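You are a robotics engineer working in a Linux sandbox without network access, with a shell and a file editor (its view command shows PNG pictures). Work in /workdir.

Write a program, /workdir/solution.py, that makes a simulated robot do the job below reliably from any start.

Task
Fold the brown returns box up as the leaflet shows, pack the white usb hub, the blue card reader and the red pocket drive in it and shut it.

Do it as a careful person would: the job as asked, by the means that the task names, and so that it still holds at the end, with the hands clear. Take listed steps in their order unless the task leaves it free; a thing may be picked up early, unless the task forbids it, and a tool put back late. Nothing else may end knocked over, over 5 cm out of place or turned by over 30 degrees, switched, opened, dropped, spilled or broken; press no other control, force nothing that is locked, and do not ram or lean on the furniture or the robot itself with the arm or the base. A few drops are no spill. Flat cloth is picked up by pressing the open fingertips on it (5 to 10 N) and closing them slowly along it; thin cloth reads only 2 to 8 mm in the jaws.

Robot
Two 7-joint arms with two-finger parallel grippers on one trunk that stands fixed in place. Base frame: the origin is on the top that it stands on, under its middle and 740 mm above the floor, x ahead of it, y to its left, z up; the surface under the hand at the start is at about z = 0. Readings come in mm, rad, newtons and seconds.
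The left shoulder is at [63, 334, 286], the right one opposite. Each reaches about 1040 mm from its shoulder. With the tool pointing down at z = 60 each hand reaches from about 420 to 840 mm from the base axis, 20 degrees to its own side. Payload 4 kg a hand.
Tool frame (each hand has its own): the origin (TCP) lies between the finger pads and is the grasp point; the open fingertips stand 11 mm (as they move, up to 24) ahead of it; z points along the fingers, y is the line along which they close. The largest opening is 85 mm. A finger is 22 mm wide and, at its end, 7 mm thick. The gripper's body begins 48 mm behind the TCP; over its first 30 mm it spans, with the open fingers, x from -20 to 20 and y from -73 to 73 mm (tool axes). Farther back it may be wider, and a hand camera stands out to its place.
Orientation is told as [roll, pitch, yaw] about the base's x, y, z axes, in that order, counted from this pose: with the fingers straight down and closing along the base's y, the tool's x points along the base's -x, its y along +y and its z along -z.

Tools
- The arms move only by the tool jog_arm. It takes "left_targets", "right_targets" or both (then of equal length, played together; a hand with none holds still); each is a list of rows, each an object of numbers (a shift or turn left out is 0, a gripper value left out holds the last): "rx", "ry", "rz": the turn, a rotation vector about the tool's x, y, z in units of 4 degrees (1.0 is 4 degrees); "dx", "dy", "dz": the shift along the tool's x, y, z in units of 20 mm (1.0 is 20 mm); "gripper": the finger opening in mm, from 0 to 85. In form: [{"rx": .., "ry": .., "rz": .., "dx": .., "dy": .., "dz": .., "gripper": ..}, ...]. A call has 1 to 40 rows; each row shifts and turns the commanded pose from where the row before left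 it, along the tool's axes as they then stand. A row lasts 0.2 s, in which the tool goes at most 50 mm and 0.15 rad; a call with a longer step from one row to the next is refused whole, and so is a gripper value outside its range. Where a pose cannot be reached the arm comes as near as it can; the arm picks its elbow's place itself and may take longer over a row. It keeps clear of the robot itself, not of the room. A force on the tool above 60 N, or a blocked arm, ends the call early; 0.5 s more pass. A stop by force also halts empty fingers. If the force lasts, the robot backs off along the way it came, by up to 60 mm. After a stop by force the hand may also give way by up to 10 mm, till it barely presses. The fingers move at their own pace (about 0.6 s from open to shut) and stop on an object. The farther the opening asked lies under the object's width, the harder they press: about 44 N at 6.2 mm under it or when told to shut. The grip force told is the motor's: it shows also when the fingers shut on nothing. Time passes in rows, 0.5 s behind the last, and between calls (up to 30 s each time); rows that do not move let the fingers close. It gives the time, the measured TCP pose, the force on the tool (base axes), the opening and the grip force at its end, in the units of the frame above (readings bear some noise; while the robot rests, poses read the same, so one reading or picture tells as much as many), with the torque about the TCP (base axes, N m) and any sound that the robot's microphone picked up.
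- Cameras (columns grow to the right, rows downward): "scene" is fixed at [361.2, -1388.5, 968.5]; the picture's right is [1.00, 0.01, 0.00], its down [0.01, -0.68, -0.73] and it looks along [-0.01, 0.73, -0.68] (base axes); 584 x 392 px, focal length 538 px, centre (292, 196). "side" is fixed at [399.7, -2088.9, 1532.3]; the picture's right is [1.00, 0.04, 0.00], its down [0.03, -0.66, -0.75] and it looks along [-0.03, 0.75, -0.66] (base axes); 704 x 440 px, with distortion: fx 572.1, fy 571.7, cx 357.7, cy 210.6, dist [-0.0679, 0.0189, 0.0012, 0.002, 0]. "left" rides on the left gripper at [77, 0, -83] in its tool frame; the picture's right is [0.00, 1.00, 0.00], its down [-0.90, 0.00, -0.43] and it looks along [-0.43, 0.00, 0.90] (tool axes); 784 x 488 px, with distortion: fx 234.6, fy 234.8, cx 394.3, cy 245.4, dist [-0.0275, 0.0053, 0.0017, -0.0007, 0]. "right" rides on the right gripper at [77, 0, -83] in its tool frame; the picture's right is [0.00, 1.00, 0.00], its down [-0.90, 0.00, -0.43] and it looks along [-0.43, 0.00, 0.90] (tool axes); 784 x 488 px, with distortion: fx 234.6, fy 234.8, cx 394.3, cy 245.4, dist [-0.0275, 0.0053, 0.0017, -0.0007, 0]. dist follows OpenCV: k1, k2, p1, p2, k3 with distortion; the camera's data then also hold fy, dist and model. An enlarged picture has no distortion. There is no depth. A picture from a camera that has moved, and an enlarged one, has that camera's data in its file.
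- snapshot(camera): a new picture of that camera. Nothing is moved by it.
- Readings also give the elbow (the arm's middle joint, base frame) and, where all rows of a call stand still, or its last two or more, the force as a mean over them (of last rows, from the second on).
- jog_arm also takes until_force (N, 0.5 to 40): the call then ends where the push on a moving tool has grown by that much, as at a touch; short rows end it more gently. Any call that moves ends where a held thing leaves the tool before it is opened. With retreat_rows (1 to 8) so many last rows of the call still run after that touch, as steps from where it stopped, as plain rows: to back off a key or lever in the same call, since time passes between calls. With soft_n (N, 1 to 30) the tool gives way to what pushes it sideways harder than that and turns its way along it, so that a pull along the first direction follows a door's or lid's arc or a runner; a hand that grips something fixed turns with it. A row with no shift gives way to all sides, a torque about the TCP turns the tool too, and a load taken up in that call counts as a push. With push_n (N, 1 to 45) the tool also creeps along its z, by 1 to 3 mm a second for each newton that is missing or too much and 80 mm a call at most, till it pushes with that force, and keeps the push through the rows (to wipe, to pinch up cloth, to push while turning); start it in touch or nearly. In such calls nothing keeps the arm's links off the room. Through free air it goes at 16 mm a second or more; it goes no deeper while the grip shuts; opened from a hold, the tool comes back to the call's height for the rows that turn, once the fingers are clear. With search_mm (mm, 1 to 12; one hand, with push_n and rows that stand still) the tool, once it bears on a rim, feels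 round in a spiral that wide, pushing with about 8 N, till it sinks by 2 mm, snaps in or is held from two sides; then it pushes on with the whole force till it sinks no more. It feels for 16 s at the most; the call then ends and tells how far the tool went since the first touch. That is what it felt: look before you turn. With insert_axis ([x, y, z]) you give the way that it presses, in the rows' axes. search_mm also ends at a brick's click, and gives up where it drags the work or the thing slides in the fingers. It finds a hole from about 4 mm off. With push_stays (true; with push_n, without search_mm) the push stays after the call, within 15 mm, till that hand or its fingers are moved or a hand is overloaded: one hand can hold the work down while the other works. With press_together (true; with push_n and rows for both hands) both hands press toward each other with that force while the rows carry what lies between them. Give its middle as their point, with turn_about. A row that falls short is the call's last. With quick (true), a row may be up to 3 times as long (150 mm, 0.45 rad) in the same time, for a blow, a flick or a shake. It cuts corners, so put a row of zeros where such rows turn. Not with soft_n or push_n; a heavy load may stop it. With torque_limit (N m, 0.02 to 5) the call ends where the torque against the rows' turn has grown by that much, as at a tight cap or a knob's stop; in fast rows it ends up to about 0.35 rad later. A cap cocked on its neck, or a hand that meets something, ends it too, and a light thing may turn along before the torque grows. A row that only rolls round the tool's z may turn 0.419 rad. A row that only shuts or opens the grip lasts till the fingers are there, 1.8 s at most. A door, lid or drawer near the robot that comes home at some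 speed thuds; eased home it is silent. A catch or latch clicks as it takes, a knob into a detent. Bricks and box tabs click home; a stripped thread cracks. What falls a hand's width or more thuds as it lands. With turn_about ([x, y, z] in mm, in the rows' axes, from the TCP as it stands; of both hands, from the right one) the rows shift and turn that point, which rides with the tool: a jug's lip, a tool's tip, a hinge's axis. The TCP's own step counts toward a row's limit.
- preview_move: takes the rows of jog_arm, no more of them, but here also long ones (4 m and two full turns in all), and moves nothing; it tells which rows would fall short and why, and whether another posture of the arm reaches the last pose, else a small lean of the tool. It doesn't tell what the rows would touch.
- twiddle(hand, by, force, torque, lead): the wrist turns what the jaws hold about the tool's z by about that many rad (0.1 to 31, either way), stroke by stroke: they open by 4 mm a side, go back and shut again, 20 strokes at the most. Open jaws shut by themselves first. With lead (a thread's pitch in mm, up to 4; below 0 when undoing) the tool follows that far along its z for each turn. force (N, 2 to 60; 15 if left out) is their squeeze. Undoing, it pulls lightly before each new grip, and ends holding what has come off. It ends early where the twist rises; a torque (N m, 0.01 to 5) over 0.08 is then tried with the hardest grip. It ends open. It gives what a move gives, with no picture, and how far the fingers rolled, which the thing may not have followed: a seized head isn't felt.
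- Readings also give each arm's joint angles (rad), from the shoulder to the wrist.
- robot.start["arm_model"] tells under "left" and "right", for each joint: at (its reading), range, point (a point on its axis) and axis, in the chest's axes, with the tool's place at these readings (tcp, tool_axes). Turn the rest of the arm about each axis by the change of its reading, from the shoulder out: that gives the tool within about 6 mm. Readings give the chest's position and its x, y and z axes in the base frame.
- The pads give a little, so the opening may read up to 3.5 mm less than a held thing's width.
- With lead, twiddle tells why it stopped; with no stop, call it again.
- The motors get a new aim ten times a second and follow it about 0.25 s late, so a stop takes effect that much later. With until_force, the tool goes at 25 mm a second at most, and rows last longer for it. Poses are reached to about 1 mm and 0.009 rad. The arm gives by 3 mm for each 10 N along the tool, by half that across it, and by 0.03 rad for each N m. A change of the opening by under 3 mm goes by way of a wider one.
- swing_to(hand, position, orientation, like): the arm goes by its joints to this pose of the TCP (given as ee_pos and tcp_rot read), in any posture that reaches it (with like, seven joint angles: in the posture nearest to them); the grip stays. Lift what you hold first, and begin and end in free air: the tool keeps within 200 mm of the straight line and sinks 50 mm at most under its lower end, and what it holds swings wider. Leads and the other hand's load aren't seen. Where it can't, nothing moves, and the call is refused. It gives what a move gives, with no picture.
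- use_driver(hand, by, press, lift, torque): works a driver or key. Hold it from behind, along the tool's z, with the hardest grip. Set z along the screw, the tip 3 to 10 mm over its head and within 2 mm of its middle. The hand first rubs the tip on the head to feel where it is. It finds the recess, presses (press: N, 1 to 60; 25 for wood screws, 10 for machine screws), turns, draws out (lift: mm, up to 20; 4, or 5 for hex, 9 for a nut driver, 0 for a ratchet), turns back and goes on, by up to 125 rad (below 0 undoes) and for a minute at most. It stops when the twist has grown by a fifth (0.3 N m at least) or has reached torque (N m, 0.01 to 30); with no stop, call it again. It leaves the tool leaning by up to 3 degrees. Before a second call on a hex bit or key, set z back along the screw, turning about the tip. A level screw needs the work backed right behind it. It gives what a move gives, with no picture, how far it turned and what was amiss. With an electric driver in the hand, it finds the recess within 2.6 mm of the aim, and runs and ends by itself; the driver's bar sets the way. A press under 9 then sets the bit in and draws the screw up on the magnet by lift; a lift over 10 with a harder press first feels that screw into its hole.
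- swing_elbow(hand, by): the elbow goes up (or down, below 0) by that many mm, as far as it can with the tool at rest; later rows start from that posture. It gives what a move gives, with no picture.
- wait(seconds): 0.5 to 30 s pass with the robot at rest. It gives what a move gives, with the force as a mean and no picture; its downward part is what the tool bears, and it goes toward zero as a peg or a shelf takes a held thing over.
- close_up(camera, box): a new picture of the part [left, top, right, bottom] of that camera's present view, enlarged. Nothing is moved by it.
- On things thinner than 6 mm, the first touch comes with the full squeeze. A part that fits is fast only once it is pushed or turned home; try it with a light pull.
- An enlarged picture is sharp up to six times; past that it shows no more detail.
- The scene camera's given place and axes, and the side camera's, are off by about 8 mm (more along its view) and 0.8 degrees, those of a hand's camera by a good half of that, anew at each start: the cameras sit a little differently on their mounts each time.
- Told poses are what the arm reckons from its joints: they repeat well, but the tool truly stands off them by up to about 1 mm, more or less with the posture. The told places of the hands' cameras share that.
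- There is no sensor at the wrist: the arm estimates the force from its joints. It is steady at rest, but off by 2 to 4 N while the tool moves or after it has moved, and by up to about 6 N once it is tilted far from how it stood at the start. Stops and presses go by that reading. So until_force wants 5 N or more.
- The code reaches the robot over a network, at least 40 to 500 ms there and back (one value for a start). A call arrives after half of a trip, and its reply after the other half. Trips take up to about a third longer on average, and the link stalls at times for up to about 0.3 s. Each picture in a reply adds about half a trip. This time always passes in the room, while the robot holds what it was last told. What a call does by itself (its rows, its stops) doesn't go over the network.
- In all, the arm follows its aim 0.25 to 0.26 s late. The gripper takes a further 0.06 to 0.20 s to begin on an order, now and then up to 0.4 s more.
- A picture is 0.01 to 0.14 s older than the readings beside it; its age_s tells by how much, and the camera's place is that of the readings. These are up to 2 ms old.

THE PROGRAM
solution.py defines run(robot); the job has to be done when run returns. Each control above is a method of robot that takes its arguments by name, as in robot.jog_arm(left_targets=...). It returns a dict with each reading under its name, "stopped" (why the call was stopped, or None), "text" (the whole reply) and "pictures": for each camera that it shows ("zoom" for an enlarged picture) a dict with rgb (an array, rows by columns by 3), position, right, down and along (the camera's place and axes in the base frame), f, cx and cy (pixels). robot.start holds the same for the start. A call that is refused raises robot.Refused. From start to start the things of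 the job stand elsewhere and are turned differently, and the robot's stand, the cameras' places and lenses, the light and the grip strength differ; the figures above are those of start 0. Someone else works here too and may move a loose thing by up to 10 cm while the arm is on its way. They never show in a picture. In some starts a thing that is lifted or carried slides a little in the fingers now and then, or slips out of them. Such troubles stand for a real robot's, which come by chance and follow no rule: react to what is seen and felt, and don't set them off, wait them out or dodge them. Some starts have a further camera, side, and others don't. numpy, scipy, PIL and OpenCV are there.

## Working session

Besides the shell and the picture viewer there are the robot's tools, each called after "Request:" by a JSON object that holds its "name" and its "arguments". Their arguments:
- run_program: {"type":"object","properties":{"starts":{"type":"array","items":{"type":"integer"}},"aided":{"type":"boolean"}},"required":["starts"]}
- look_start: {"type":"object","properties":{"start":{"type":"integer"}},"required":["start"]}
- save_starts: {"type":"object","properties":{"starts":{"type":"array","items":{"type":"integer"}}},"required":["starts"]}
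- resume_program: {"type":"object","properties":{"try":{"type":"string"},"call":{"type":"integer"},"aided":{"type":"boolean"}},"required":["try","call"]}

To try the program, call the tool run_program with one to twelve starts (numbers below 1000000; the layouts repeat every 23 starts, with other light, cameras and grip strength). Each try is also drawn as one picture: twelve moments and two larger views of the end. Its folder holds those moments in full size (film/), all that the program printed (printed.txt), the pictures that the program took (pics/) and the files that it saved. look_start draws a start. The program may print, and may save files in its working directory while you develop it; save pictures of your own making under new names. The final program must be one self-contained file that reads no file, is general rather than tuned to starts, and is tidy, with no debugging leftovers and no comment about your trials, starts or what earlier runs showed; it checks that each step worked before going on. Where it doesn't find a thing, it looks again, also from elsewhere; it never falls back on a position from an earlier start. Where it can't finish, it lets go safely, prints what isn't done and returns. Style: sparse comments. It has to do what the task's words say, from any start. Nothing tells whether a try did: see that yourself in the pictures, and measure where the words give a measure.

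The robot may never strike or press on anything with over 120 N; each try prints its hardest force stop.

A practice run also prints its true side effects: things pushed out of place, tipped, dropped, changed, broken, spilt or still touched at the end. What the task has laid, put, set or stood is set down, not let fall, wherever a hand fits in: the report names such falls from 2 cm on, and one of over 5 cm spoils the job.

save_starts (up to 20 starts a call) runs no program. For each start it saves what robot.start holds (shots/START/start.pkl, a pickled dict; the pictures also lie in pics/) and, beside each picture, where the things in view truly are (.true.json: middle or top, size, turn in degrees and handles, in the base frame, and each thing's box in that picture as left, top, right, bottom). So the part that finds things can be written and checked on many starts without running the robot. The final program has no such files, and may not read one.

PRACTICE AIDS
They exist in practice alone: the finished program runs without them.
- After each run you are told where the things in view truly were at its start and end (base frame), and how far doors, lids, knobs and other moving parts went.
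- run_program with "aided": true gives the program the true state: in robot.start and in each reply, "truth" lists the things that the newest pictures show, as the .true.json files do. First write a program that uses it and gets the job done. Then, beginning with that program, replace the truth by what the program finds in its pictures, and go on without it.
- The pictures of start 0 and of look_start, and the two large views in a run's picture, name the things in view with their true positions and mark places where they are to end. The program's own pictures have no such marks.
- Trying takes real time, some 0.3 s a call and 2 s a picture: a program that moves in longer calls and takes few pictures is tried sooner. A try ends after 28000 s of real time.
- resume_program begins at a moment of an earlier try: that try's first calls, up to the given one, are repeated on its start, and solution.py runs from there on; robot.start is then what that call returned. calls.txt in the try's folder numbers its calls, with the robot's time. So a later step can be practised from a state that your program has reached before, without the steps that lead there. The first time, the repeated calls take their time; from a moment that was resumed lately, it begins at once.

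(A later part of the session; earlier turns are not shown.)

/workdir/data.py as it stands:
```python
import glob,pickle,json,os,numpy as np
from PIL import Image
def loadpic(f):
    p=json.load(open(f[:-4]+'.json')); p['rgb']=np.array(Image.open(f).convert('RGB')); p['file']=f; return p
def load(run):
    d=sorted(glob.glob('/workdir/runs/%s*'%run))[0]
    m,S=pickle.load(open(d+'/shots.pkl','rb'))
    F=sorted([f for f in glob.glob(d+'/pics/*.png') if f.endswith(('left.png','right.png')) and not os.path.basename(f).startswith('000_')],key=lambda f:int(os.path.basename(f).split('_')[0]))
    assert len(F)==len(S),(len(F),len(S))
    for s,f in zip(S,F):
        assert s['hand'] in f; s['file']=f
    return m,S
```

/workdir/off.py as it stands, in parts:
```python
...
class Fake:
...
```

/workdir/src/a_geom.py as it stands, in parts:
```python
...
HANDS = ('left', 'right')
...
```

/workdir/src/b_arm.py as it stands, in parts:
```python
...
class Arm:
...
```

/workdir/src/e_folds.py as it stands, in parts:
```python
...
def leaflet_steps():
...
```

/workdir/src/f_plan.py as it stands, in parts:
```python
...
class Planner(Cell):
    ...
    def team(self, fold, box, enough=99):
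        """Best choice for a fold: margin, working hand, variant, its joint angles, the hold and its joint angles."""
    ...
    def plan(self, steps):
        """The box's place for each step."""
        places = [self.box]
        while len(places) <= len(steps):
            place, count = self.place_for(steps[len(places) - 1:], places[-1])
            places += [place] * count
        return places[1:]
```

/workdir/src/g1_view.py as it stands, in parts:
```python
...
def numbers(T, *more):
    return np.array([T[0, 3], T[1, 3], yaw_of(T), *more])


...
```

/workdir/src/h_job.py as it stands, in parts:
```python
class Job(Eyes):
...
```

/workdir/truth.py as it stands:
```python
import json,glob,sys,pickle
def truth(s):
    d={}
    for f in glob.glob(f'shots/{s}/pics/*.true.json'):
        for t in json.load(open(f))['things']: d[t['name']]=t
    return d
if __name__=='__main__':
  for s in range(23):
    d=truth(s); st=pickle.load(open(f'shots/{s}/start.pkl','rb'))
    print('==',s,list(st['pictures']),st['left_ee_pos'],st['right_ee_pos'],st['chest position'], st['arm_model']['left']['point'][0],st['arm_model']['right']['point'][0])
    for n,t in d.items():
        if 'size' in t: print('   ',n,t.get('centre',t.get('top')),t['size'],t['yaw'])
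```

```bash
cd /workdir; dmesg 2>/dev/null | tail -5; for i in 230 231 233 234 236 237 238 239 240 241; do echo "=== $i"; sed 's/np.int64(\(-\?[0-9]*\))/\1/g' runs/062_start$i/printed.txt | awk '/== step 7/{p=1} /== step 9/{p=0} p' | awk '/glance/{g=$0; next} /creased/{print g} {print}' | grep -E 'glance|creased|rolled|look|pinched|seated|Trouble|FAILED|!|team' | cut -d' ' -f1,4- | cut -c1-150 | head -16; done
```

```text
=== 230
#264 team 35.0 right 1 [ -3.8 197.8  28.9] [-2.2 -1.3 -9.7]
#275   glance r err[3.4 -1.8 -1.0] held err[1.0 -3.1 -0.7] (58, 3)
#285     creased r tip [  0.3 -75.1  58.7] F [-4.7  3.9 33.8] op 0.0 
#287   ! stopped in row 15 (right hand): the force on the tool passed its limit at 64 N (the readin 
Trouble: hand was stopped: stopped in row 15 (right hand): the force on the tool passed its limit at 64 N (
#293   look err[-0.4 -3.6 -0.8] (210, 0) front 53/52 rim 38/55 inner 21/2 | true (391 -528 43.0) inner=2 rim=55 front=52 side+=88
#293 team 34.8 right 1 [ -3.8 197.8  28.9] [-2.2 -1.3 -9.7]
#304   glance r err[2.7 -0.6 -1.0] held err[-0.4 -2.6 -0.8] (27, 0)
#314     creased r tip [  0.4 -75.8  57.6] F [-1.7 -0.9  9.3] op 0.0 
#316     rolled r tip [  0.5 -47.2  20.9] F [ 0.1 -2.6 -0.1] op 0.0 
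#323   look err[1.1 -3.2 -0.7] (210, 0) front 45/41 rim 42/67 inner 25/2 | true (391 -528 43.0) rim=67 front=41
#323 team 35.0 right 1 [ -3.8 197.8  28.9] [-2.2 -1.3 -9.7]
#333   glance r err[5.4 -8.3 -0.8] held err[1.1 -3.2 -0.7] (30, 1)
#343     creased r tip [ -0.1 -75.5  56.1] F [-0.2 -0.4  0.6] op 0.0 
#345     rolled r tip [ -0.1 -48.1  20.6] F [-1.  -0.4  0.7] op 0.0 
#352   look err[1.1 -3.0 -0.8] (203, 0) front 43/41 rim 42/66 inner 25/2 | true (391 -528 43.0) rim=66
=== 231
#316 team 18.3 right 0 [  0.  200.   26.9] [  0.   0. -10.]
#327   glance r err[-0.9 -1.5 -0.4] held err[-0.9 -0.5 -0.9] (66, 4)
#336     creased r tip [  0.4 -74.   58. ] F [ 1.9 -1.9 35. ] op 0.0 
#338     rolled r tip [  0.6 -46.1  20.3] F [-0.9  2.2  4. ] op 0.0 
#345   look err[-2.1 1.6 -0.7] (256, 0) front 48/52 rim 71/57 inner 20/30 | true (291 -168 12.0) front=52 side-=85 rim=57 ear--=84 inner=30
#345 team 14.0 right 1 [  0.  150.   26.9] [  0.   0. -10.]
#360     pinched r tip [ -0.5 -80.6  12.7] F [-0.5 -6.5 -0.8] op 9.1 
#365   ! stopped in row 5 (right hand): the force on the tool changed by as much as was asked; the  heard: click, click
#366     seated r tip [ -0.  -77.6  56.3] F [-1.5 -0.9 14.7] op 0.0 
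#372   look err[0.7 -1.9 -0.6] (208, 0) front 90/90 rim 81/82 inner 98/97 ear-- 84/90 | true (291 -168 12.0) ear+-=90 front=90 side-=90 rim=82 ear--=9
=== 233
#292 team 33.2 right 1 [  0.  250.   26.9] [  0.   0. -10.]
#302   glance r err[7.3 0.8 -1.1] held err[-0.4 1.5 -0.7] (38, 13)
#312     creased r tip [  0.2 -75.1  58.1] F [-2.1  1.1 25.1] op 0.0 
#314     rolled r tip [ -0.5 -46.8  20.8] F [0.3 3.  2.6] op 0.0 
#321   look err[1.3 -1.9 -0.7] (252, 0) front 51/52 rim 68/57 inner 20/28 | true (456 -467 51.0) side+=88 inner=28 rim=57 front=52
#321 team 29.9 right 0 [ -3.8 147.8  28.9] [-2.2 -1.3 -9.7]
#337     pinched r tip [ -0.6 -79.2  12.6] F [-1.2 -0.1 -1.7] op 9.5 
#342   ! stopped in row 6 (right hand): the force on the tool changed by as much as was asked; the  heard: click, click
#343     seated r tip [  0.1 -78.7  56.3] F [-2.8  3.4 14.7] op 0.0 
#349   look err[0.4 -0.6 -0.7] (205, 0) front 90/90 rim 80/82 inner 98/97 | true (458 -468 51.0) side+=90 ear+-=90 inner=97 ear--=90 rim=82 front=90 s
=== 234
#340 team 24.8 right 1 [  0.  200.   26.9] [  0.   0. -10.]
#351   glance r err[-1.6 -0.3 0.3] held err[0.9 0.7 0.7] (59, 3)
#361     creased r tip [  0.5 -74.4  56.3] F [-0.3 -1.9 25.7] op 0.0 
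#363     rolled r tip [  1.3 -45.7  20.7] F [0.4 3.4 2.2] op 0.0 
#370   look err[0.7 0.6 -0.3] (252, 0) front 51/52 rim 70/58 inner 19/28 | true (353 -212 53.0) inner=28 rim=58 front=52
#370 team 35.0 right 0 [  0.  150.   26.9] [  0.   0. -10.]
#387     pinched r tip [  0.4 -79.4  12.5] F [-2.4 -3.2 -0.4] op 9.1 
#392   ! stopped in row 5 (right hand): the force on the tool changed by as much as was asked; the  heard: click, click
#393     seated r tip [  0.5 -77.3  56.3] F [-3.   1.5 16.7] op 0.0 
#399   look err[0.6 0.2 -0.3] (207, 0) front 90/90 rim 81/81 inner 98/98 | true (354 -213 53.0) ear+-=90 side+=89 inner=98 rim=81 front=90 side-=89 ea
=== 236
#278 team 33.2 right 1 [ -2.2 196.2  28.9] [-1.3 -2.2 -9.7]
#288   glance r err[1.2 0.5 -0.2] held err[1.1 -1.2 -0.1] (72, 0)
#298     creased r tip [  0.6 -74.8  57.4] F [ 0.5  3.6 25.4] op 0.0 
#300     rolled r tip [  1.2 -45.1  20.4] F [0.  3.4 3.3] op 0.0 
#307   look err[1.3 -2.1 -0.2] (253, 0) front 50/52 rim 69/58 inner 21/29 | true (404 -531 46.0) inner=29 rim=58 front=52 side+=87
#307 team 35.0 right 0 [  2.1 151.2  29.2] [-4.3 -2.5 -8.7]
#322     pinched r tip [ -0.  -78.4  12.6] F [-0.5 -0.1 -0.4] op 9.6 
#327   ! stopped in row 6 (right hand): the force on the tool changed by as much as was asked; the  heard: click, click
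#328     seated r tip [  0.3 -78.   56.6] F [ 1.7  3.  14. ] op 0.0 
#334   look err[1.0 -1.2 -0.1] (204, 0) front 90/90 rim 80/81 inner 98/98 | true (406 -531 46.0) inner=98 rim=81 front=90 ear--=90 ear+-=90 side-=89
=== 237
#264 team 35.0 right 1 [ -4.4 200.   28.9] [-2.6  0.  -9.7]
#274   glance r err[-0.7 -2.1 -0.1] held err[-2.2 -0.6 -0.0] (78, 2)
#284     creased r tip [  0.5 -75.2  56.6] F [ 0.1 -1.7 21.4] op 0.0 
#286     rolled r tip [  1.  -45.   21.3] F [0.  2.3 6.6] op 0.0 
#293   look err[-0.9 -1.4 -0.1] (257, 0) front 49/52 rim 69/58 inner 20/27 | true (451 -487 53.0) inner=27 rim=58 front=52 side+=88
#293 team 25.9 right 1 [ -3.8 147.8  28.9] [-2.2 -1.3 -9.7]
#309     pinched r tip [  0.3 -81.   12.8] F [-1.  -4.   2.4] op 9.2 
#315   !  heard: click, click
#315     seated r tip [  0.9 -78.4  56.2] F [ 0.9  2.1 14.6] op 0.0 
#321   look err[-0.9 -0.7 -0.1] (203, 0) front 89/90 rim 81/81 inner 98/98 | true (453 -489 53.0) ear--=90 inner=98 rim=81 front=90 side-=89 ear+-=90
=== 238
#303 team 27.4 right 0 [  0.  200.   26.9] [  0.   0. -10.]
#314   glance r err[0.5 -1.3 0.6] held err[-0.1 -1.3 0.5] (71, 0)
#324     creased r tip [  0.5 -74.1  55.8] F [ 5.1 -0.8 13.1] op 0.0 
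#326     rolled r tip [  0.8 -45.5  22.7] F [0.  3.9 6.5] op 0.0 
#333   look err[0.4 0.1 0.2] (257, 0) front 51/52 rim 70/58 inner 18/28 | true (280 -111 19.0) side+=88 front=52 rim=58 inner=28
#333 team 26.7 right 1 [  0.  150.   26.9] [  0.   0. -10.]
#348     pinched r tip [  0.4 -79.1  12. ] F [ 1.8  0.9 -0.8] op 9.3 
#353   ! stopped in row 5 (right hand): the force on the tool changed by as much as was asked; the  heard: click, click
#354     seated r tip [  0.5 -77.2  56.2] F [-2.2 -0.1 14.6] op 0.0 
#360   look err[0.2 -0.2 0.5] (205, 0) front 90/90 rim 81/82 inner 98/98 | true (280 -112 19.0) ear+-=90 front=90 rim=82 inner=98 ear--=90
=== 239
#331 team 33.3 right 1 [ -4.4 200.   28.9] [-2.6  0.  -9.7]
#341   glance r err[-2.3 0.9 0.2] held err[-2.5 -1.2 0.3] (63, 1)
#350     creased r tip [  0.9 -74.2  62.2] F [ 0.1 -1.  48.8] op 0.0 
#352   ! stopped in row 13 (right hand): the force on the tool passed its limit at 60 N (the readin 
Trouble: hand was stopped: stopped in row 13 (right hand): the force on the tool passed its limit at 60 N (
#358   look err[1.5 -1.0 0.2] (214, 0) front 50/53 rim 41/47 inner 19/7 | true (282 -98 22.0) side+=87 inner=7 rim=47 front=53
#358 team 32.2 right 1 [ -4.4 200.   28.9] [-2.6  0.  -9.7]
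#368   glance r err[-2.0 1.5 0.2] held err[0.5 -1.0 0.2] (35, 0)
#378     creased r tip [  0.4 -74.3  59. ] F [-2.1  2.  26. ] op 0.0 
#380     rolled r tip [  1.9 -43.5  31.4] F [1.3 5.4 4.2] op 0.0 
#387   look err[-1.0 -1.1 0.0] (254, 0) front 50/53 rim 72/51 inner 31/52 | true (283 -98 22.0) inner=52 rim=51
#387 team 31.9 right 1 [  0.  150.   26.9] [  0.   0. -10.]
#402     pinched r tip [  0.1 -78.5  13.1] F [1.8 4.9 1.1] op 9.2 
#408   !  heard: click, click
#408     seated r tip [ -0.4 -77.2  56.4] F [-4.1  2.7 12.6] op 0.0 
#414   look err[1.5 -2.1 0.0] (206, 0) front 91/90 rim 81/81 inner 98/98 | true (283 -98 22.0) ear+-=90 inner=98 rim=81 front=90 side-=89 ear--=90
=== 240
=== 241
#269 team 35.0 right 1 [ -4.4 200.   28.9] [-2.6  0.  -9.7]
#279   glance r err[0.7 0.7 -0.3] held err[0.9 -1.2 -0.2] (75, 2)
#289     creased r tip [  0.2 -75.1  58.9] F [-5.4  4.7 31.1] op 0.0 
#291   ! stopped in row 15 (right hand): the force on the tool passed its limit at 63 N (the readin 
Trouble: hand was stopped: stopped in row 15 (right hand): the force on the tool passed its limit at 63 N (
#297   look err[1.2 -2.0 -0.2] (207, 0) front 54/53 rim 36/53 inner 23/4 | true (429 -476 55.0) inner=4 rim=53 front=53 side+=86
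#297 team 34.7 right 1 [ -4.4 200.   28.9] [-2.6  0.  -9.7]
#308   glance r err[2.4 -0.2 -0.3] held err[1.2 -2.0 -0.2] (33, 0)
#318     creased r tip [  0.1 -75.3  56.6] F [-1.5  0.8  7.6] op 0.0 
#320     rolled r tip [  0.1 -47.1  21.4] F [-0.6  0.7  0.7] op 0.0 
#327   look err[0.6 -1.3 -0.1] (215, 0) front 45/42 rim 41/66 inner 28/3 | true (430 -477 55.0) rim=66 front=42
#327 team 34.6 right 1 [ -4.4 200.   28.9] [-2.6  0.  -9.7]
#338   glance r err[4.8 -5.2 -0.2] held err[0.6 -1.3 -0.1] (43, 3)
#348     creased r tip [ -0.5 -74.6  56.5] F [-0.1  0.9  1.1] op 0.0 
#350     rolled r tip [  1.5 -47.4  21.2] F [-0.6  1.2  1.2] op 0.0 
#357   look err[0.7 -0.7 -0.2] (215, 0) front 44/42 rim 41/65 inner 29/3 | true (430 -477 55.0) 
```

```bash
cd /workdir; cat > lg <<'E'
#!/bin/bash
# lg run from to : compact log
sed 's/np.int64(\(-\?[0-9]*\))/\1/g; s/np.float64(\(-\?[0-9.]*\))/\1/g' runs/$1/printed.txt | awk -v a=${2:-0} -v b=${3:-99999} '/^#/{n=substr($1,2)+0} n>=a&&n<=b' | sed -E 's/^(#[0-9]+) t[0-9]+ r[0-9]+ +/\1 /; s/  +/ /g' | cut -c1-${W:-170}
E
chmod +x lg; ./lg 062_start241 357 | grep -v -E 'glance [lr] |angle|edge|waited' | tail -42; echo; echo 238; ./lg 062_start238 455 | grep -v -E 'glance [lr] ' | head -70
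```

```text
#357 look err[0.7 -0.7 -0.2] (215, 0) front 44/42 rim 41/65 inner 29/3 | true (430 -477 55.0) 
#357 == step 7 rim place (451 -482 51.8)
#357 team 35.0 right 1 [ -4.4 200. 28.9] [-2.6 0. -9.7]
#377 creased r tip [ -0.3 -74.4 56.6] F [-0.7 1.6 1.6] op 0.0 
#379 rolled r tip [ 1.9 -47.6 20.8] F [-0.9 0.4 2.2] op 0.0 
#386 look err[0.8 -1.0 -0.2] (214, 0) front 42/42 rim 42/65 inner 28/3 | true (430 -477 55.0) rim=65
#386 == step 8 inner place (451 -482 51.8)
#386 team 34.1 right 1 [ -3.8 147.8 28.9] [-2.2 -1.3 -9.7]
#397 pinch r tip [ -0.1 -103.4 57.4] F [ 1.6 1. -1.5] op 85.0 
#398 pinch r tip [ -0.1 -47.9 73. ] F [ 1. -1.4 -0.3] op 85.0 
#399 pinch r tip [ 0.1 -66.2 59.6] F [ 0.2 1.6 -0.4] op 40.9 
#400 ! stopped in row 25 (right hand): the held thing left the tool; the commanded pose is now th 
#401 pinch r tip [ 0.7 -70.2 11.5] F [0.5 3.4 4. ] op 26.2 
#402 pinch r tip [ -0.3 -78.7 13.4] F [-1.3 4.5 1.9] op 14.7 
#403 pinched r tip [ -0.2 -79.2 13.4] F [-1. 2.7 -0.4] op 13.6 
#409 seated r tip [ 0.6 -80.8 57.3] F [-0.7 3.7 14.8] op 0.0 
#415 look err[0.4 -1.8 -0.2] (205, 0) front 90/89 rim 81/72 inner 98/102 | true (433 -478 55.0) inner=102 rim=72 front=89 ear--=90 ear+-=90 side-=89 side+=89
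#415 == step 9 wing+ place (451 -482 51.8)
#415 team 31.3 left 2 [-32.2 163.8 28.9] [-1.3 2.2 -9.7]
#452 FAILED the box is not to be made out

238
#456 angle 116.1 120 l tip [ 29.4 283.8 26.9] F [0.1 4.3 3.1] op 40.3 
#457 angle 121.5 125.0 l tip [ 29.6 281.1 25.8] F [0.1 4.1 3.5] op 40.3 
#458 waited l tip [ 29.7 281. 25.7] F [0.2 4. 3.3] op 40.3 
#464 look err[0.2 0.2 -0.6] (202, 0) flap 65/66 ear-- 81/90 | true (374 -266 14.0) flap=66
#464 == step 12 back place (371 -264 15.1)
#464 team 32.5 left 9 [ -6. -78.2 41.1] [-4.2 0. -9.1]
#471 clasp r tip [-16.6 -78.5 19.2] F [ 0.9 0.4 -0.6] op 9.6 
#477 edge 7.4 4.4 l tip [-43.1 299.4 0.3] F [-0.3 9.1 7.9] op 40.3 
#480 up l tip [-44.6 24.3 174.5] F [0.4 0.9 1.4] op 40.3 
#487 look err[0.5 1.0 -0.6] (200, 0) back 44/43 lid 11/12 ear-- 82/90 | true (374 -266 14.0) back=43 lid=12
#487 == step 13 lid place (371 -264 15.1)
#487 transfer red pocket drive right [ 543.2 -315.9] [ 337.9 -279.8]
#490 spot red True err[0.4 1.4 0.6] (47, 1)
#493 clasp r tip [152.8 -86.4 3.7] F [0.6 0.4 0.9] op 0.0 
Trouble: the right hand holds 0 mm in place of 50
#497 look err[0.2 1.4 0.0] (146, 0) ear-- 82/90 | true (392 -255 4.0) back=38
#497 == step 13 lid place (371 -264 15.1)
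#497 transfer red pocket drive right [ 518.5 -260.2] [ 505.3 -395.6]
#500 spot red True err[1.4 1.3 -0.2] (21, 0)
#503 clasp r tip [125.8 -15.9 3.2] F [0.7 0.2 0.3] op 53.1 
#505 glance NO r held err[-97.8 264.4 -86.0] (0, 67)
Trouble: the box is not where it was
#508 down 0 stopped in row 20 (right hand): the forc r tip [125.4 -15.5 3.6] F [ 0.1 1.4 -1.5] op 53.1 
#511 spot red True err[1.9 1.7 -0.4] (20, 0)
#515 look err[0.6 2.2 -0.4] (144, 0) ear-- 82/90 | true (397 -251 2.0) 
#515 transfer red pocket drive right [ 520.9 -258.4] [ 505.3 -395.6]
#518 spot red True err[1.9 1.4 0.0] (22, 0)
#521 clasp r tip [122.9 -13.2 3.1] F [1.3 2.6 0.2] op 53.1 
#523 glance NO r held err[-94.4 268.2 -88.4] (0, 63)
Trouble: the box is not where it was
#526 down 0 stopped in row 20 (right hand): the forc r tip [123.9 -12.5 3.5] F [1. 1.2 4.3] op 53.1 
#529 spot red True err[1.5 1.4 -0.9] (21, 0)
#532 look err[0.7 1.1 -0.4] (145, 0) ear-- 82/90 | true (399 -250 2.0) 
#532 transfer red pocket drive right [ 522.9 -257.7] [ 505.3 -395.6]
#535 spot red True err[1.1 1.5 -0.2] (20, 0)
#538 clasp r tip [122.8 -12. 3.2] F [-0.2 0.8 0.6] op 53.1 
#540 glance NO r held err[-92.3 269.1 -88.4] (0, 61)
Trouble: the box is not where it was
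#543 down 0 stopped in row 20 (right hand): the forc r tip [122.6 -12.3 3.2] F [ 0.1 0.4 -0.3] op 53.1 
#546 spot red True err[0.8 1.6 -0.9] (20, 0)
#549 look err[0.5 1.7 -0.6] (144, 0) ear-- 82/90 | true (401 -250 2.0) 
#549 transfer red pocket drive right [ 524.9 -257.3] [ 505.3 -395.6]
#552 spot red True err[1.4 1.5 -0.3] (21, 0)
#555 clasp r tip [123.7 -11.9 3.1] F [0.9 2.3 0. ] op 52.8 
#557 glance NO r held err[-89.5 268.7 -88.6] (0, 62)
Trouble: the box is not where it was
#560 down 0 stopped in row 20 (right hand): the forc r tip [123.1 -11.2 3.3] F [2.2 0.6 1. ] op 53.1 
#563 spot red True err[1.9 1.1 -0.4] (21, 0)
#566 look err[0.9 1.7 0.1] (141, 0) ear-- 82/90 | true (403 -249 1.0) 
#566 transfer red pocket drive right [ 527.5 -256.6] [ 505.3 -395.6]
#569 spot red True err[1.8 1.2 0.3] (21, 0)
#572 clasp r tip [123.6 -11.9 3.4] F [0.5 0.9 2.8] op 52.8 
#574 glance NO r held err[-86.1 269.7 -87.9] (0, 67)
Trouble: the box is not where it was
#577 down 0 stopped in row 20 (right hand): the forc r tip [124.2 -12. 3.4] F [ 1.8 1.6 -0.1] op 53.1 
#580 spot red True err[2.6 2.1 -0.8] (21, 0)
#583 look err[0.6 1.7 0.2] (140, 0) ear-- 82/90 | true (406 -248 0.0) lid=11
#583 transfer red pocket drive right [ 529.8 -256.2] [ 505.3 -395.6]
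#586 spot red True err[2.0 1.5 0.3] (22, 0)
#589 clasp r tip [124.1 -10.5 3.6] F [0.5 0.6 1.9] op 52.8 
#591 glance NO r held err[-106.4 27.7 90.2] (0, 44)
Trouble: the box is not where it was
#594 down 0 stopped in row 20 (right hand): the forc r tip [123.9 -10.2 3.7] F [2.3 1.6 1.7] op 52.8 
#597 spot red True err[1.6 1.5 -0.5] (21, 0)
#600 look err[0.2 0.4 -0.6] (167, 1) ear-- 83/90 | true (409 -246 0.0) back=43 lid=12
#600 transfer red pocket drive right [ 532.2 -255.4] [ 505.3 -395.6]
#603 spot red True err[1.6 1.6 -0.2] (22, 0)
#606 clasp r tip [123.2 -8.5 3.5] F [1.8 2.5 0.6] op 52.8 
#608 glance NO r held err[-101.8 28.4 89.4] (1, 49)
Trouble: the box is not where it was
```

```bash
cd /workdir; for i in 232 240; do echo "== $i"; ./lg 062_start$i 19 | grep -v -E 'glance [lr] ' | head -30; done; echo 234;  ./lg 062_start234 525 600 | grep -v -E 'glance [lr] ' | head -30; for i in 230 231 233 236 237 241; do echo "== $i"; ./lg 062_start$i | grep -E 'Trouble|left the|transfer|slide' | cut -c1-100 | head -14; done
```

```text
== 232
#21 calibrated 6 err[-0.6 -1.1 -0.4] [0. 0. 0. 0. 0. 0.] [-3.2 -3.2 8. -0.2 0.1 -0.1] [-0.2 -0.2 5.2 -0.1 0.1 -0.1] [0. 0. 0. 0. 0. 0.]
#21 surveyed table (348 -220 45.0) [348.9 647.8] wall (array([0.7, 0.7]), 449.26024254262046) leaflet err[0.8 0.2 0.2] err[-0.5 -1.2 0.0] err[-1.5 -1.2 -0.4] err[-0.9 1.1
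#21 plan (461 -501 45.0) (283 -340 -142.5)
#21 == step 0 side+ place (461 -501 45.0)
#21 transfer blue card reader right [ 510.5 -563.2] [ 573.7 -769.6]
#24 spot blue True err[-1.4 0.9 -0.3] (40, 0)
#27 clasp r tip [ 140.5 -277.3 0.1] F [-0.6 0.4 1.3] op 0.0 
Trouble: the right hand holds 0 mm in place of 42
#31 look err[-1.2 0.4 -0.5] (148, 0) | true (243 -404 33.0) 
#31 == step 0 side+ place (461 -501 45.0)
#31 transfer white usb hub right [ 456.2 -651.8] [ 559.6 -783.8]
#34 spot white True err[-0.7 -1.0 -0.2] (44, 0)
Trouble: the right hand met something beside the white usb hub
#40 look err[-1.0 -0.0 -0.5] (148, 0) | true (243 -404 33.0) 
#40 == step 0 side+ place (461 -501 45.0)
#40 transfer white usb hub right [ 456.4 -652.3] [ 559.6 -783.8]
#43 spot white True err[-0.7 -1.3 -0.2] (44, 0)
Trouble: the right hand met something beside the white usb hub
#49 look err[-0.7 -0.3 -0.5] (150, 1) | true (243 -404 33.0) 
#49 == step 0 side+ place (461 -501 45.0)
#49 transfer white usb hub right [ 456.7 -652.7] [ 559.6 -783.8]
#52 spot white True err[-0.8 -1.4 -0.3] (44, 0)
Trouble: the right hand met something beside the white usb hub
#58 look err[-0.9 0.1 -0.5] (148, 0) | true (243 -404 33.0) 
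#58 == step 0 side+ place (461 -501 45.0)
#58 transfer blue card reader right [ 515.9 -629.6] [ 573.7 -769.6]
#61 spot blue True err[-0.7 -0.8 -0.2] (40, 0)
Trouble: the right hand met something beside the blue card reader
#67 look err[-0.9 -0.1 -0.5] (147, 0) | true (243 -404 33.0) 
#67 FAILED the ('side', 1) is not folded
== 240
#24 calibrated 5 err[-1.1 -0.1 -0.1] [0. 0. 0. 0. 0. 0.] [-0.6 2.8 -2.9 0.2 0.3 0.2] [-0.6 0.4 -0. 0.2 0.1 -0.2] [0. 0. 0. 0. 0. 0.]
#24 surveyed table (291 201 0.1) [350.2 647.9] wall (array([1., 0.]), 651.5182220997831) leaflet err[1.1 4.1 0.5] err[-1.0 1.4 0.4] err[-1.5 1.4 -1.1] err[-1.5 -3.0 2.1]
#24 plan (294 -132 22.6) (402 -268 30.1)
#24 == step 0 side+ place (294 -132 22.6)
#24 transfer red pocket drive right [273. -61.6] [ 541.4 -166.1]
#27 spot red True err[-0.2 1.4 0.3] (48, 0)
#30 clasp r tip [ 156.7 -235.1 2.6] F [-0.3 -1.6 -0.7] op 49.9 
#34 down 0 stopped in row 9 (right hand): the force r tip [ 411. -370.4 2.5] F [ 0.5 -1.2 -0.9] op 49.9 
#37 spot red True err[0.8 3.0 0.1] (48, 0)
#37 transfer blue card reader right [ 346.5 -151.6] [ 501.8 -386.2]
#40 spot blue True err[1.1 3.4 0.0] (40, 0)
#43 clasp r tip [ 219. -333.2 2.3] F [ 0.7 -0.1 1. ] op 41.9 
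#47 down 0 stopped in row 9 (right hand): the force r tip [ 337.9 -588.3 2.2] F [ 0.7 -0.9 1.3] op 41.9 
#50 spot blue True err[3.1 2.3 0.3] (40, 0)
#50 transfer white usb hub right [ 75.5 -208. ] [ 201.7 -366.7]
#53 spot white True err[1.7 4.5 -0.1] (44, 0)
#56 clasp r tip [ -56.8 -356.6 9.2] F [ 0.1 2.9 -1.5] op 0.0 
Trouble: the right hand holds 0 mm in place of 32
#59 look err[-1.2 0.4 -0.1] (98, 1) | true (90 153 7.0) 
#59 == step 0 side+ place (294 -132 22.6)
Trouble: no spot for the white usb hub
#61 look err[-1.0 -0.2 -0.2] (95, 1) | true (90 153 7.0) 
#61 == step 0 side+ place (294 -132 22.6)
Trouble: no spot for the white usb hub
#63 look err[-0.9 -0.2 -0.2] (94, 1) | true (90 153 7.0) 
#63 == step 0 side+ place (294 -132 22.6)
Trouble: no spot for the white usb hub
#65 look err[-0.9 -0.3 -0.1] (96, 1) | true (90 153 7.0) 
#65 == step 0 side+ place (294 -132 22.6)
Trouble: no spot for the white usb hub
234
#525 look err[-1.7 1.1 0.4] (168, 3) back 42/38 lid 10/19 flap 60/50 ear+- 82/90 | true (412 -273 37.0) back=38 lid=19 flap=50
#525 == step 13 lid place (405 -264 37.5)
#525 transfer red pocket drive right [554.2 -1.6] [ 383. -300.3]
#528 spot red True err[-3.3 0.9 0.5] (48, 0)
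#531 clasp r tip [278.4 127.5 2.4] F [ 0.3 -0.4 -0.3] op 49.9 
#535 down 0 stopped in row 20 (right hand): the forc r tip [-38.1 -7.4 5.3] F [ 0.2 -0.2 1.5] op 49.9 
#538 spot red True err[-2.0 1.0 0.5] (37, 0)
#538 transfer blue card reader right [ 88.4 174.5] [ 449.7 -249.3]
#544 spot blue True err[-2.7 1.2 0.0] (40, 0)
Trouble: the right hand met something beside the blue card reader
#551 look err[-1.6 1.0 0.4] (168, 1) lid 11/19 flap 58/50 ear+- 81/90 | true (412 -273 37.0) 
#551 == step 13 lid place (405 -264 37.5)
#551 transfer blue card reader right [115.2 123.5] [ 449.9 -249.4]
#556 spot blue True err[-1.4 -0.1 -0.2] (40, 0)
#559 clasp r tip [ 5.1 493.5 2. ] F [ 1. -0.3 0.5] op 42.4 
#563 down 0 stopped in row 20 (right hand): the forc r tip [54.1 -4. 5. ] F [-0.3 -1.3 0.8] op 42.1 
#566 spot blue True err[-2.0 -0.0 0.3] (30, 0)
#566 transfer blue card reader right [ 458. -239.] [ 449.9 -249.4]
#569 spot blue True err[-2.8 -0.5 0.0] (30, 0)
#572 clasp r tip [58. -2.9 5.5] F [ 1.1 -0.4 -0.7] op 42.1 
#576 down 0 stopped in row 20 (right hand): the forc r tip [45.8 -6.5 5.2] F [ 0.3 -0.4 0.7] op 42.1 
#579 spot blue True err[-4.6 -1.7 -0.1] (28, 0)
#579 transfer white usb hub left [ -20.3 -186.4] [ 380.1 -232.2]
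#583 spot white True err[0.8 0.2 0.5] (44, 0)
#586 clasp l tip [-290.4 329.1 2.5] F [ 0.3 -0.7 0. ] op 32.0 
#590 down 0 stopped in row 20 (left hand): the force l tip [ 1.8 53.8 5.4] F [ 0.9 -1.7 0.7] op 32.0 
#593 spot white True err[1.1 1.1 0.2] (43, 0)
#596 look err[0.7 0.9 0.2] (178, 0) lid 12/19 flap 58/50 ear+- 81/90 | true (412 -273 37.0) 
#596 team 28.4 left 3 [ -4.9 -106. 48.6] [ 2.9 5.3 -8. ]
== 230
#20 transfer blue card reader right [ 526.9 -498.9] [181. -34.3]
Trouble: the right hand holds 0 mm in place of 42
#31 transfer white usb hub right [ 522.3 -706.4] [ 670.2 -675.2]
#44 transfer blue card reader right [ 522.8 -580.4] [181. -34.3]
#57 slide right 11 11 20.6
#67 slide right 4 4 33.2
#74 ! stopped in row 2 (right hand): the held thing left the tool; the commanded pose is now the 
Trouble: the right hand was stopped: stopped in row 15 (right hand): the force on the tool passed it
== 231
#23 transfer red pocket drive right [ 167.2 -124.7] [ 537.6 -245.7]
#36 transfer white usb hub right [ 217.2 -242.7] [ 477.3 -405.5]
#71 slide right 17 17 9.2
#80 ! stopped in row 3 (right hand): the held thing left the tool; the commanded pose is now the 
#82 ! stopped in row 3 (right hand): the held thing left the tool; the commanded pose is now the 
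#85 slide right 6 6 31.9
#92 ! stopped in row 3 (right hand): the held thing left the tool; the commanded pose is now the 
#95 slide right 2 2 32.1
#102 ! stopped in row 2 (right hand): the held thing left the tool; the commanded pose is now the 
Trouble: the left hand was stopped: out of reach
Trouble: the left hand was stopped: out of reach
#372 slide right 2 2 29.9
#410 slide right 6 6 28.7
#496 transfer red pocket drive right [ 535.8 -243.6] [ 287. -304.6]
== 233
#36 transfer blue card reader right [ 404.9 -495. ] [ 486.7 -740.2]
#49 transfer red pocket drive right [ 511.5 -372.5] [ 714.7 -373.6]
#62 transfer white usb hub right [ 394.6 -634.5] [ 742.6 -458.5]
#75 slide right 17 17 12.3
#83 ! stopped in row 4 (right hand): the held thing left the tool; the commanded pose is now the 
#87 slide right 5 5 33.1
Trouble: nothing felt under the left hand
#399 slide right 13 13 28.8
#490 transfer red pocket drive right [ 709.7 -383.4] [ 218.7 -408.9]
#503 transfer blue card reader right [ 475.2 -743.4] [ 302.7 -412.3]
#517 transfer white usb hub right [ 742.4 -465.4] [ 260. -354.5]
Trouble: no free way for the left hand
== 236
#19 transfer red pocket drive right [ 580.9 -563.6] [182.1 -28.9]
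#32 transfer blue card reader right [ 395. -688.9] [ 638.1 -728.9]
#46 transfer white usb hub right [ 486.7 -619.4] [ 741.6 -433.5]
#59 slide right 9 9 26.0
#69 slide right 3 3 32.8
Trouble: nothing felt under the left hand
#360 slide right 34 34 15.0
#449 transfer red pocket drive left [183.8 -32.8] [ 321. -304.4]
#463 transfer blue card reader right [ 628.4 -732.5] [ 247. -344.3]
#481 transfer white usb hub right [ 737.9 -441.1] [ 313.2 -372.2]
#599 ! stopped in row 7 (right hand): the held thing left the tool; the commanded pose is now the 
== 237
#20 transfer red pocket drive right [ 586.3 -452.1] [ 700.8 -388.7]
#33 transfer white usb hub right [ 452.6 -694.3] [ 628.4 -713.6]
#46 transfer blue card reader right [ 567.5 -573.1] [ 472.6 -755.3]
#59 slide right 7 7 27.5
#115 slide right 4 4 29.0
#347 slide right 19 19 29.1
#435 transfer red pocket drive right [ 699.6 -390.5] [ 392.4 -298.9]
#448 transfer blue card reader right [ 468.8 -754.5] [ 309. -309.]
#465 transfer white usb hub right [ 629.8 -712.9] [ 360.5 -359.2]
Trouble: the box is not where it was
Trouble: the box is not where it was
== 241
#23 transfer blue card reader right [ 548.2 -414.9] [ 669.8 -674.5]
#36 transfer white usb hub right [ 517.7 -630.3] [ 728.6 -505.5]
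#49 slide right 8 8 26.2
#59 slide right 3 3 32.9
#68 transfer red pocket drive right [ 660.8 -379.6] [ 702.2 -363.7]
Trouble: the right hand was stopped: stopped in row 15 (right hand): the force on the tool passed it
#400 ! stopped in row 25 (right hand): the held thing left the tool; the commanded pose is now th 
```

```bash
cd /workdir; ls runs/062_start232/film runs/062_start240/film; python3 -c "
from PIL import Image
import glob
ims=[]
for r in ('232','240','238','234'):
    f=sorted(glob.glob('runs/062_start%s/pics/*.png'%r))[-1]; print(f); ims.append(Image.open(f).convert('RGB'))
W=Image.new('RGB',(784*2,488*2))
for i,m in enumerate(ims): W.paste(m,(i%2*784,i//2*488))
W.save('v/a.png')"
```

```text
runs/062_start232/film:
00_0s.png
01_10s.png
02_24s.png
03_40s.png
04_57s.png
05_94s.png
06_134s.png
07_152s.png
08_182s.png
09_213s.png
10_254s.png
11_272s.png

runs/062_start240/film:
00_0s.png
01_11s.png
02_27s.png
03_45s.png
04_59s.png
05_101s.png
06_116s.png
07_133s.png
08_167s.png
09_198s.png
10_230s.png
11_246s.png
runs/062_start232/pics/087_right.png
runs/062_start240/pics/087_left.png
runs/062_start238/pics/915_right.png
runs/062_start234/pics/797_right.png
```

View /workdir/v/a.png

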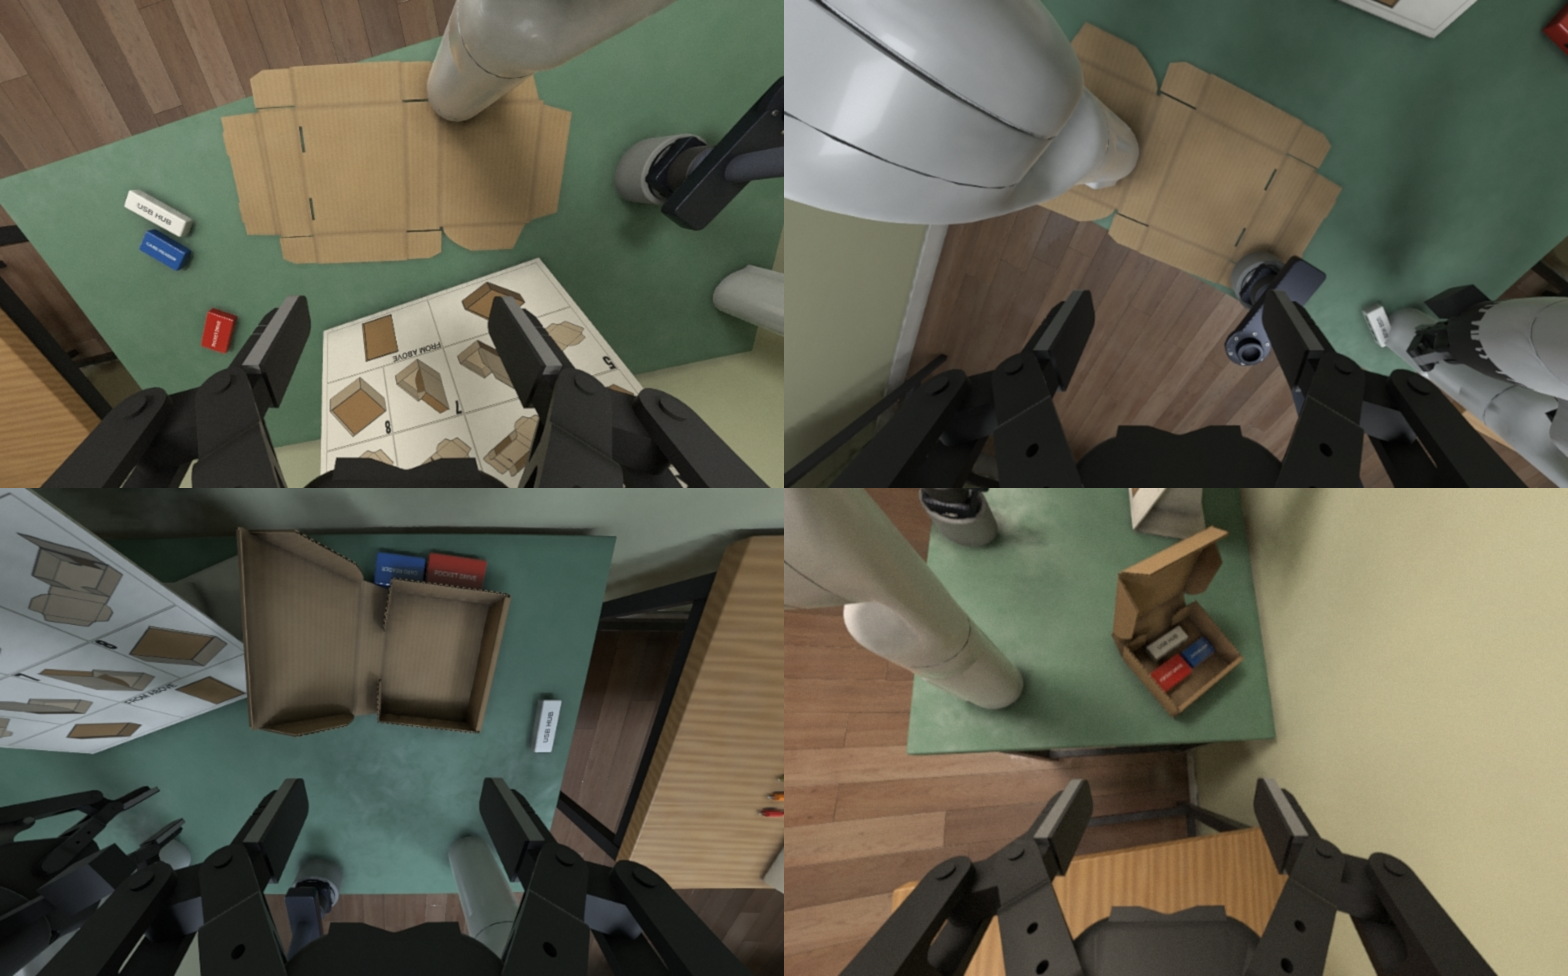

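```bash
cd /workdir; for i in 231 233 236; do echo "== $i"; ./lg 062_start$i | grep -B6 -A3 -E 'Trouble: (nothing|the left hand was stopped: out)' | cut -c1-200; done; echo; ./lg 062_start241 415 452; ./lg 062_start230 380 | tail -12
```

```text
== 231
#206 team 8.0 left 5 [ -0. -167.4 29.2] [ 0. 5. -8.7]
#211 glance r err[1.7 3.1 -0.3] held err[0.5 -1.5 -0.2] (79, 3)
#212 glance l err[3.5 -1.3 -0.2] held err[0.5 -1.5 -0.2] (90, 0)
#217 glance l err[3.4 -1.5 -0.2] held err[0.5 -1.5 -0.2] (75, 0)
#219 clasp l tip [-106. -121.2 35.5] F [3.9 3.2 0.9] op 2.7 
#220 ! left hand out of reach, approached as far as the arm can: row 21 (row 21: the arm would meet the other arm; short by 3.0 mm and 0.07 rad)
Trouble: the left hand was stopped: out of reach
#227 look err[0.4 -1.4 -0.2] (191, 0) ear-- 58/50 | true (289 -170 12.0) side-=82 ear--=50
#227 == step 3 ear-- place (283 -173 14.9)
#227 team 8.0 left 5 [ -0. -167.4 29.2] [ 0. 5. -8.7]
#231 glance r err[1.1 2.8 -0.1] held err[0.4 -1.4 -0.2] (80, 1)
#232 glance l err[2.7 -1.6 -0.0] held err[0.4 -1.4 -0.2] (106, 0)
#237 glance l err[2.8 -1.9 -0.0] held err[0.4 -1.4 -0.2] (90, 0)
#238 ! left hand out of reach, approached as far as the arm can: row 16 (row 16: the arm would meet the other arm; short by 13.0 mm and 0.0 rad)
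Trouble: the left hand was stopped: out of reach
#244 look err[0.7 -1.5 -0.2] (192, 1) ear-- 85/50 | true (289 -171 12.0) 
#244 == step 4 ear++ place (283 -173 14.9)
#244 team 28.2 right 5 [ 0. 240. 26.9] [ 0. 0. -10.]
== 233
#96 look err[1.6 0.3 -0.7] (200, 0) | true (451 -457 51.0) 
#96 calibrate: box err[1.6 0.3 -0.7] wall (array([0.7, 0.7]), 450.78196488114907) leaflet err[2.4 -0.6 -0.2]
#113 calibrated 8 err[-0.5 -0.3 -1.0] [0. 0. 0. 0. 0. 0.] [ 0.1 3. -7.7 -0.1 -0.4 0.6] [ 0.9 4. -1.6 -0.2 -0.2 0.9] [0. 0. 0. 0. 0. 0.]
#113 team 22.5 right 4 [-28.8 62.1 29.2] [-2.5 -4.3 -8.7]
#118 glance l err[0.8 -0.3 -1.0] held err[-0.5 -0.3 -1.0] (126, 0)
#119 glance r err[1.0 0.8 -1.1] held err[-0.5 -0.3 -1.0] (84, 1)
Trouble: nothing felt under the left hand
#126 look err[0.5 -0.9 -1.0] (200, 0) | true (452 -458 51.0) 
#126 == step 0 side+ place (465 -465 52.2)
#126 team 23.8 right 4 [-28.8 62.1 29.2] [-2.5 -4.3 -8.7]
== 236
#187 bent r tip [-72.6 -41.1 37.3] F [ 2.4 2.4 -0.8] op 2.9 
#196 look err[1.5 -1.2 0.0] (197, 1) ear-- 86/85 | true (406 -529 46.0) ear--=85
#196 == step 4 ear++ place (415 -542 44.1)
#196 team 35.0 right 5 [ -4.4 240. 28.9] [-2.6 0. -9.7]
#201 glance l err[-0.7 0.5 -0.0] held err[1.5 -1.2 0.0] (104, 0)
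#202 glance r err[2.2 -2.0 -0.1] held err[1.5 -1.2 0.0] (84, 0)
Trouble: nothing felt under the left hand
#209 look err[1.2 -1.6 0.0] (194, 0) | true (406 -529 46.0) 
#209 == step 4 ear++ place (415 -542 44.1)
#209 team 35.0 right 5 [ -4.4 240. 28.9] [-2.6 0. -9.7]

#415 look err[0.4 -1.8 -0.2] (205, 0) front 90/89 rim 81/72 inner 98/102 | true (433 -478 55.0) inner=102 rim=72 front=89 ear--=90 ear+-=90 side-=89 side+=89
#415 == step 9 wing+ place (451 -482 51.8)
#415 team 31.3 left 2 [-32.2 163.8 28.9] [-1.3 2.2 -9.7]
#420 glance r err[0.4 -3.1 -0.1] held err[0.4 -1.8 -0.2] (109, 0)
#421 glance l err[-1.5 0.3 -0.1] held err[0.4 -1.8 -0.2] (123, 1)
#426 glance l err[-1.2 0.1 -0.1] held err[0.4 -1.8 -0.2] (124, 1)
#430 edge 7.5 6.4 l tip [149.2 229.6 0.5] F [9.8 2.5 5.9] op 39.9 
#432 angle 133.9 135 l tip [ 80.8 227.4 24.1] F [ 4.2 -0. 2.9] op 40.2 
#433 angle 146.8 149 l tip [ 75.5 227.3 18.8] F [ 2.9 -1.2 4.1] op 40.2 
#434 angle 155.3 157.0 l tip [ 72.7 227.3 14.7] F [ 1.8 -1.5 4.2] op 40.2 
#435 waited l tip [ 72.5 227.3 14.3] F [ 1.7 -2.2 3.6] op 40.2 
#452 FAILED the box is not to be made out
#381 look err[1.7 -2.7 -0.8] (213, 0) front 43/42 rim 42/65 inner 26/2 | true (391 -528 43.0) 
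#381 == step 7 rim place (417 -546 44.5)
#381 team 35.0 right 1 [ -3.8 197.8 28.9] [-2.2 -1.3 -9.7]
#385 glance l err[-1.6 -1.4 -1.0] held err[1.7 -2.7 -0.8] (104, 2)
#386 glance r err[4.2 -4.8 -0.7] held err[1.7 -2.7 -0.8] (37, 1)
#391 glance r err[4.4 -4.6 -1.0] held err[1.7 -2.7 -0.8] (38, 1)
#401 creased r tip [ -0.6 -75.1 56.8] F [-0.8 -0.8 -1. ] op 0.0 
#403 rolled r tip [ 1. -47.5 20.6] F [ 0.3 -2.1 -0.5] op 0.0 
#410 look err[1.8 -2.6 -0.8] (209, 0) front 44/42 rim 40/64 inner 25/2 | true (391 -528 43.0) rim=64
#410 FAILED the rim is not folded
```

```bash
cd /workdir; cat off.py; cat dry.py; cat > q1.py <<'E'
import sys,time,resource,cProfile,pstats
from p3 import *
m,S=load('062_start'+sys.argv[1]); s=S[-1] if sys.argv[1]=='235' else S[9]
x=Job(Fake(0)); x.arms={h:Arm(m[h],(0,.2,285.8)) for h in HANDS}; x.state.update(s['state'])
x.table,x.leaflet,x.box=s['table'],s['leaflet'],s['box']; x.wall=(np.array([1.,0]),650.)
steps=leaflet_steps(); t=time.time()
pr=cProfile.Profile(); pr.enable()
P=x.plan(steps); pr.disable()
print(time.time()-t,[numbers(p).round() for p,q in zip(P,[None]+P) if p is not q],resource.getrusage(0).ru_maxrss/1e3)
print([round(x.team(f,p)[0]) for f,p in zip(steps,P)])
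pstats.Stats(pr).sort_stats('cumtime').print_stats(22)
E
OMP_NUM_THREADS=1 python3 q1.py 235 2>&1 | cut -c1-150
```

```text
import glob,pickle,time,sys
exec(''.join(open(f).read() for f in sorted(glob.glob('/workdir/src/*.py'))))
np.set_printoptions(precision=1,suppress=True,linewidth=200)
from truth import truth
class Fake:
    def __init__(s,n): s.start=pickle.load(open(f'/workdir/shots/{n}/start.pkl','rb'))
LFAM=(1,4,5,8,9,10,14,16,21)
def uv(u,v): return (u+v)/2**.5,(v-u)/2**.5
def fl(t): return flat(*t['centre'][:2],t['yaw'])
def xyy(T): return (round(T[0,3]),round(T[1,3]),round(yaw_of(T)))
def job(n,cls=None):
    x=(cls or Planner)(Fake(n)); t=truth(n); x.leaflet=fl(t['box leaflet']); x.box=fl(t['brown returns box'])
    x.items={k:fl(t[k]) for k in ITEMS if k in t}
    x.wall=(np.array([1,0.]),645) if n in LFAM else (unit([1,1]),435)
    x.table=(flat(280,200,90) if n in LFAM else flat(*uv(400,74),-45),np.array([640,346.]))
    return x
"""Dry run of the logic: no pictures, motion is exact."""
from off import *
import traceback
class Bot(Fake):
    class Refused(Exception): pass
class Dry(Job):
    log=[]
    def trace(s,tag,h,*a):
        if tag in('transfer','slide'): print('   ',tag,*a,flush=True)
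    def setq(s,hand,q):
        P,_,R=s.arms[hand].forward(q[None]); s.state[hand+'_joint angles']=q.tolist(); s.state[hand+'_ee_pos']=P[0,7]
        s.state[hand+'_tcp_rot']=Rot.from_matrix(R[0]@TOOL_DOWN).as_euler('xyz')
    def swing(s,hand,T,q): s.setq(hand,q); s.aim[hand]=T; s.swings+=1
    def attempt(s,hand,way,opening=None,pace=None,holding=False,**o):
        way=list(way); steps=[T for a,b in zip([s.aim[hand]]+way,way) for T in between(a,b,1+int(apart(a,b)[0]/60+apart(a,b)[1]/.3))]
        Q,room=s.arms[hand].follow(np.array([steps]),start=s.joints(hand))
        if room[0]<-.3: print('      reach?',room[0],s.expected,[f.name for f in traceback.extract_stack()[-4:-1]])
        s.setq(hand,Q[0,-1]); s.aim[hand]=way[-1]
        if opening is not None: s.asked[hand]=s.state[hand+'_opening']=float(np.ravel(opening)[-1])
    def clasp(s,hand,width): s.asked[hand]=0; s.state[hand+'_opening']=width
    def touch(s,hand,T,beyond=6): s.attempt(hand,[T]); return 0
    def press(s,*a,**k): pass
    def shoot(s,c): return True
    def glance(s,h): return s.box
    def spot(s,n,h): return True
    def calibrate(s,scales):
        v=[view for hand in HANDS for view in s.box_views([hand],scales)]; print('    calib views',len(v)); return v
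    def overlook(s):
        s.folds={**s.folds,**s.expected}; s.expected={}
        aslant = [s.box[:3, :3] @ apply(turn(EZ, bearing), 280 * EX) for bearing in range(-20, 201, 20)]
        if not next(s.box_views(offsets=aslant if s.folds['lid'] > 60 else None),None): print('no view')
    def make(s,fold):
        def perform(job,hand,v): job.attempt(hand,list(job.box@np.array(fold.outline(v))))
        fold.perform=perform; fold.take_hold=lambda job,hand,way: job.attempt(hand,way[1:])
        super().make(fold); print('  made',fold.name,flush=True) if fold.name=='lid' else 0
    def travel(s,hand,T,q,alone=False):
        try: super().travel(hand,T,q,alone)
        except Failed as e:
            a=s.joints(hand); g=lambda q:'room %.0f mutual %.0f free %.0f'%(s.room_gap(hand,*s.arms[hand].spheres(q,s.opening(hand))),s.mutual(hand,q,s.opening(hand)),s.free_space(hand,q[None])[0])
            print('     X',hand,alone,[f.name for f in traceback.extract_stack()[-5:-1]],'from',s.pose(hand)[:3,3],a,g(a),'to',T[:3,3],q,g(q),'other',s.pose(other(hand))[:3,3],s.joints(other(hand)),flush=True)
            pickle.dump((hand,T,q,dict(s.__dict__)),open('/tmp/stuck_%d_%d.pkl'%(n,s.swings),'wb')); raise
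import os
for n in map(int,sys.argv[1:]):
    steps=leaflet_steps(); x=job(n,Dry); x.swings=0; t=time.time(); print('START',n,flush=True)
    try:
        for h in HANDS: x.rise(h)
        x.calibrate((1,1,1))
        f=f'/tmp/dplan{n}.pkl'
        if not os.path.exists(f): pickle.dump(x.plan(steps),open(f,'wb'))
        P=pickle.load(open(f,'rb')); print('  plan',*[(k,xyy(p)) for k,(p,q) in enumerate(zip(P,[None]+P)) if p is not q],flush=True); t=time.time()
        x.work(steps,P); print('  OK',n,x.swings,'%.0fs'%(time.time()-t),flush=True)
    except Exception as e: print('  FAILED',n,repr(e)); traceback.print_exc(file=sys.stdout) if not isinstance(e,Failed) else 0
Traceback (most recent call last):
  File "/workdir/q1.py", line 3, in <module>
    m,S=load('062_start'+sys.argv[1]); s=S[-1] if sys.argv[1]=='235' else S[9]
        ~~~~^^^^^^^^^^^^^^^^^^^^^^^^^
  File "/workdir/data.py", line 9, in load
    assert len(F)==len(S),(len(F),len(S))
           ^^^^^^^^^^^^^^
AssertionError: (12, 14)
```

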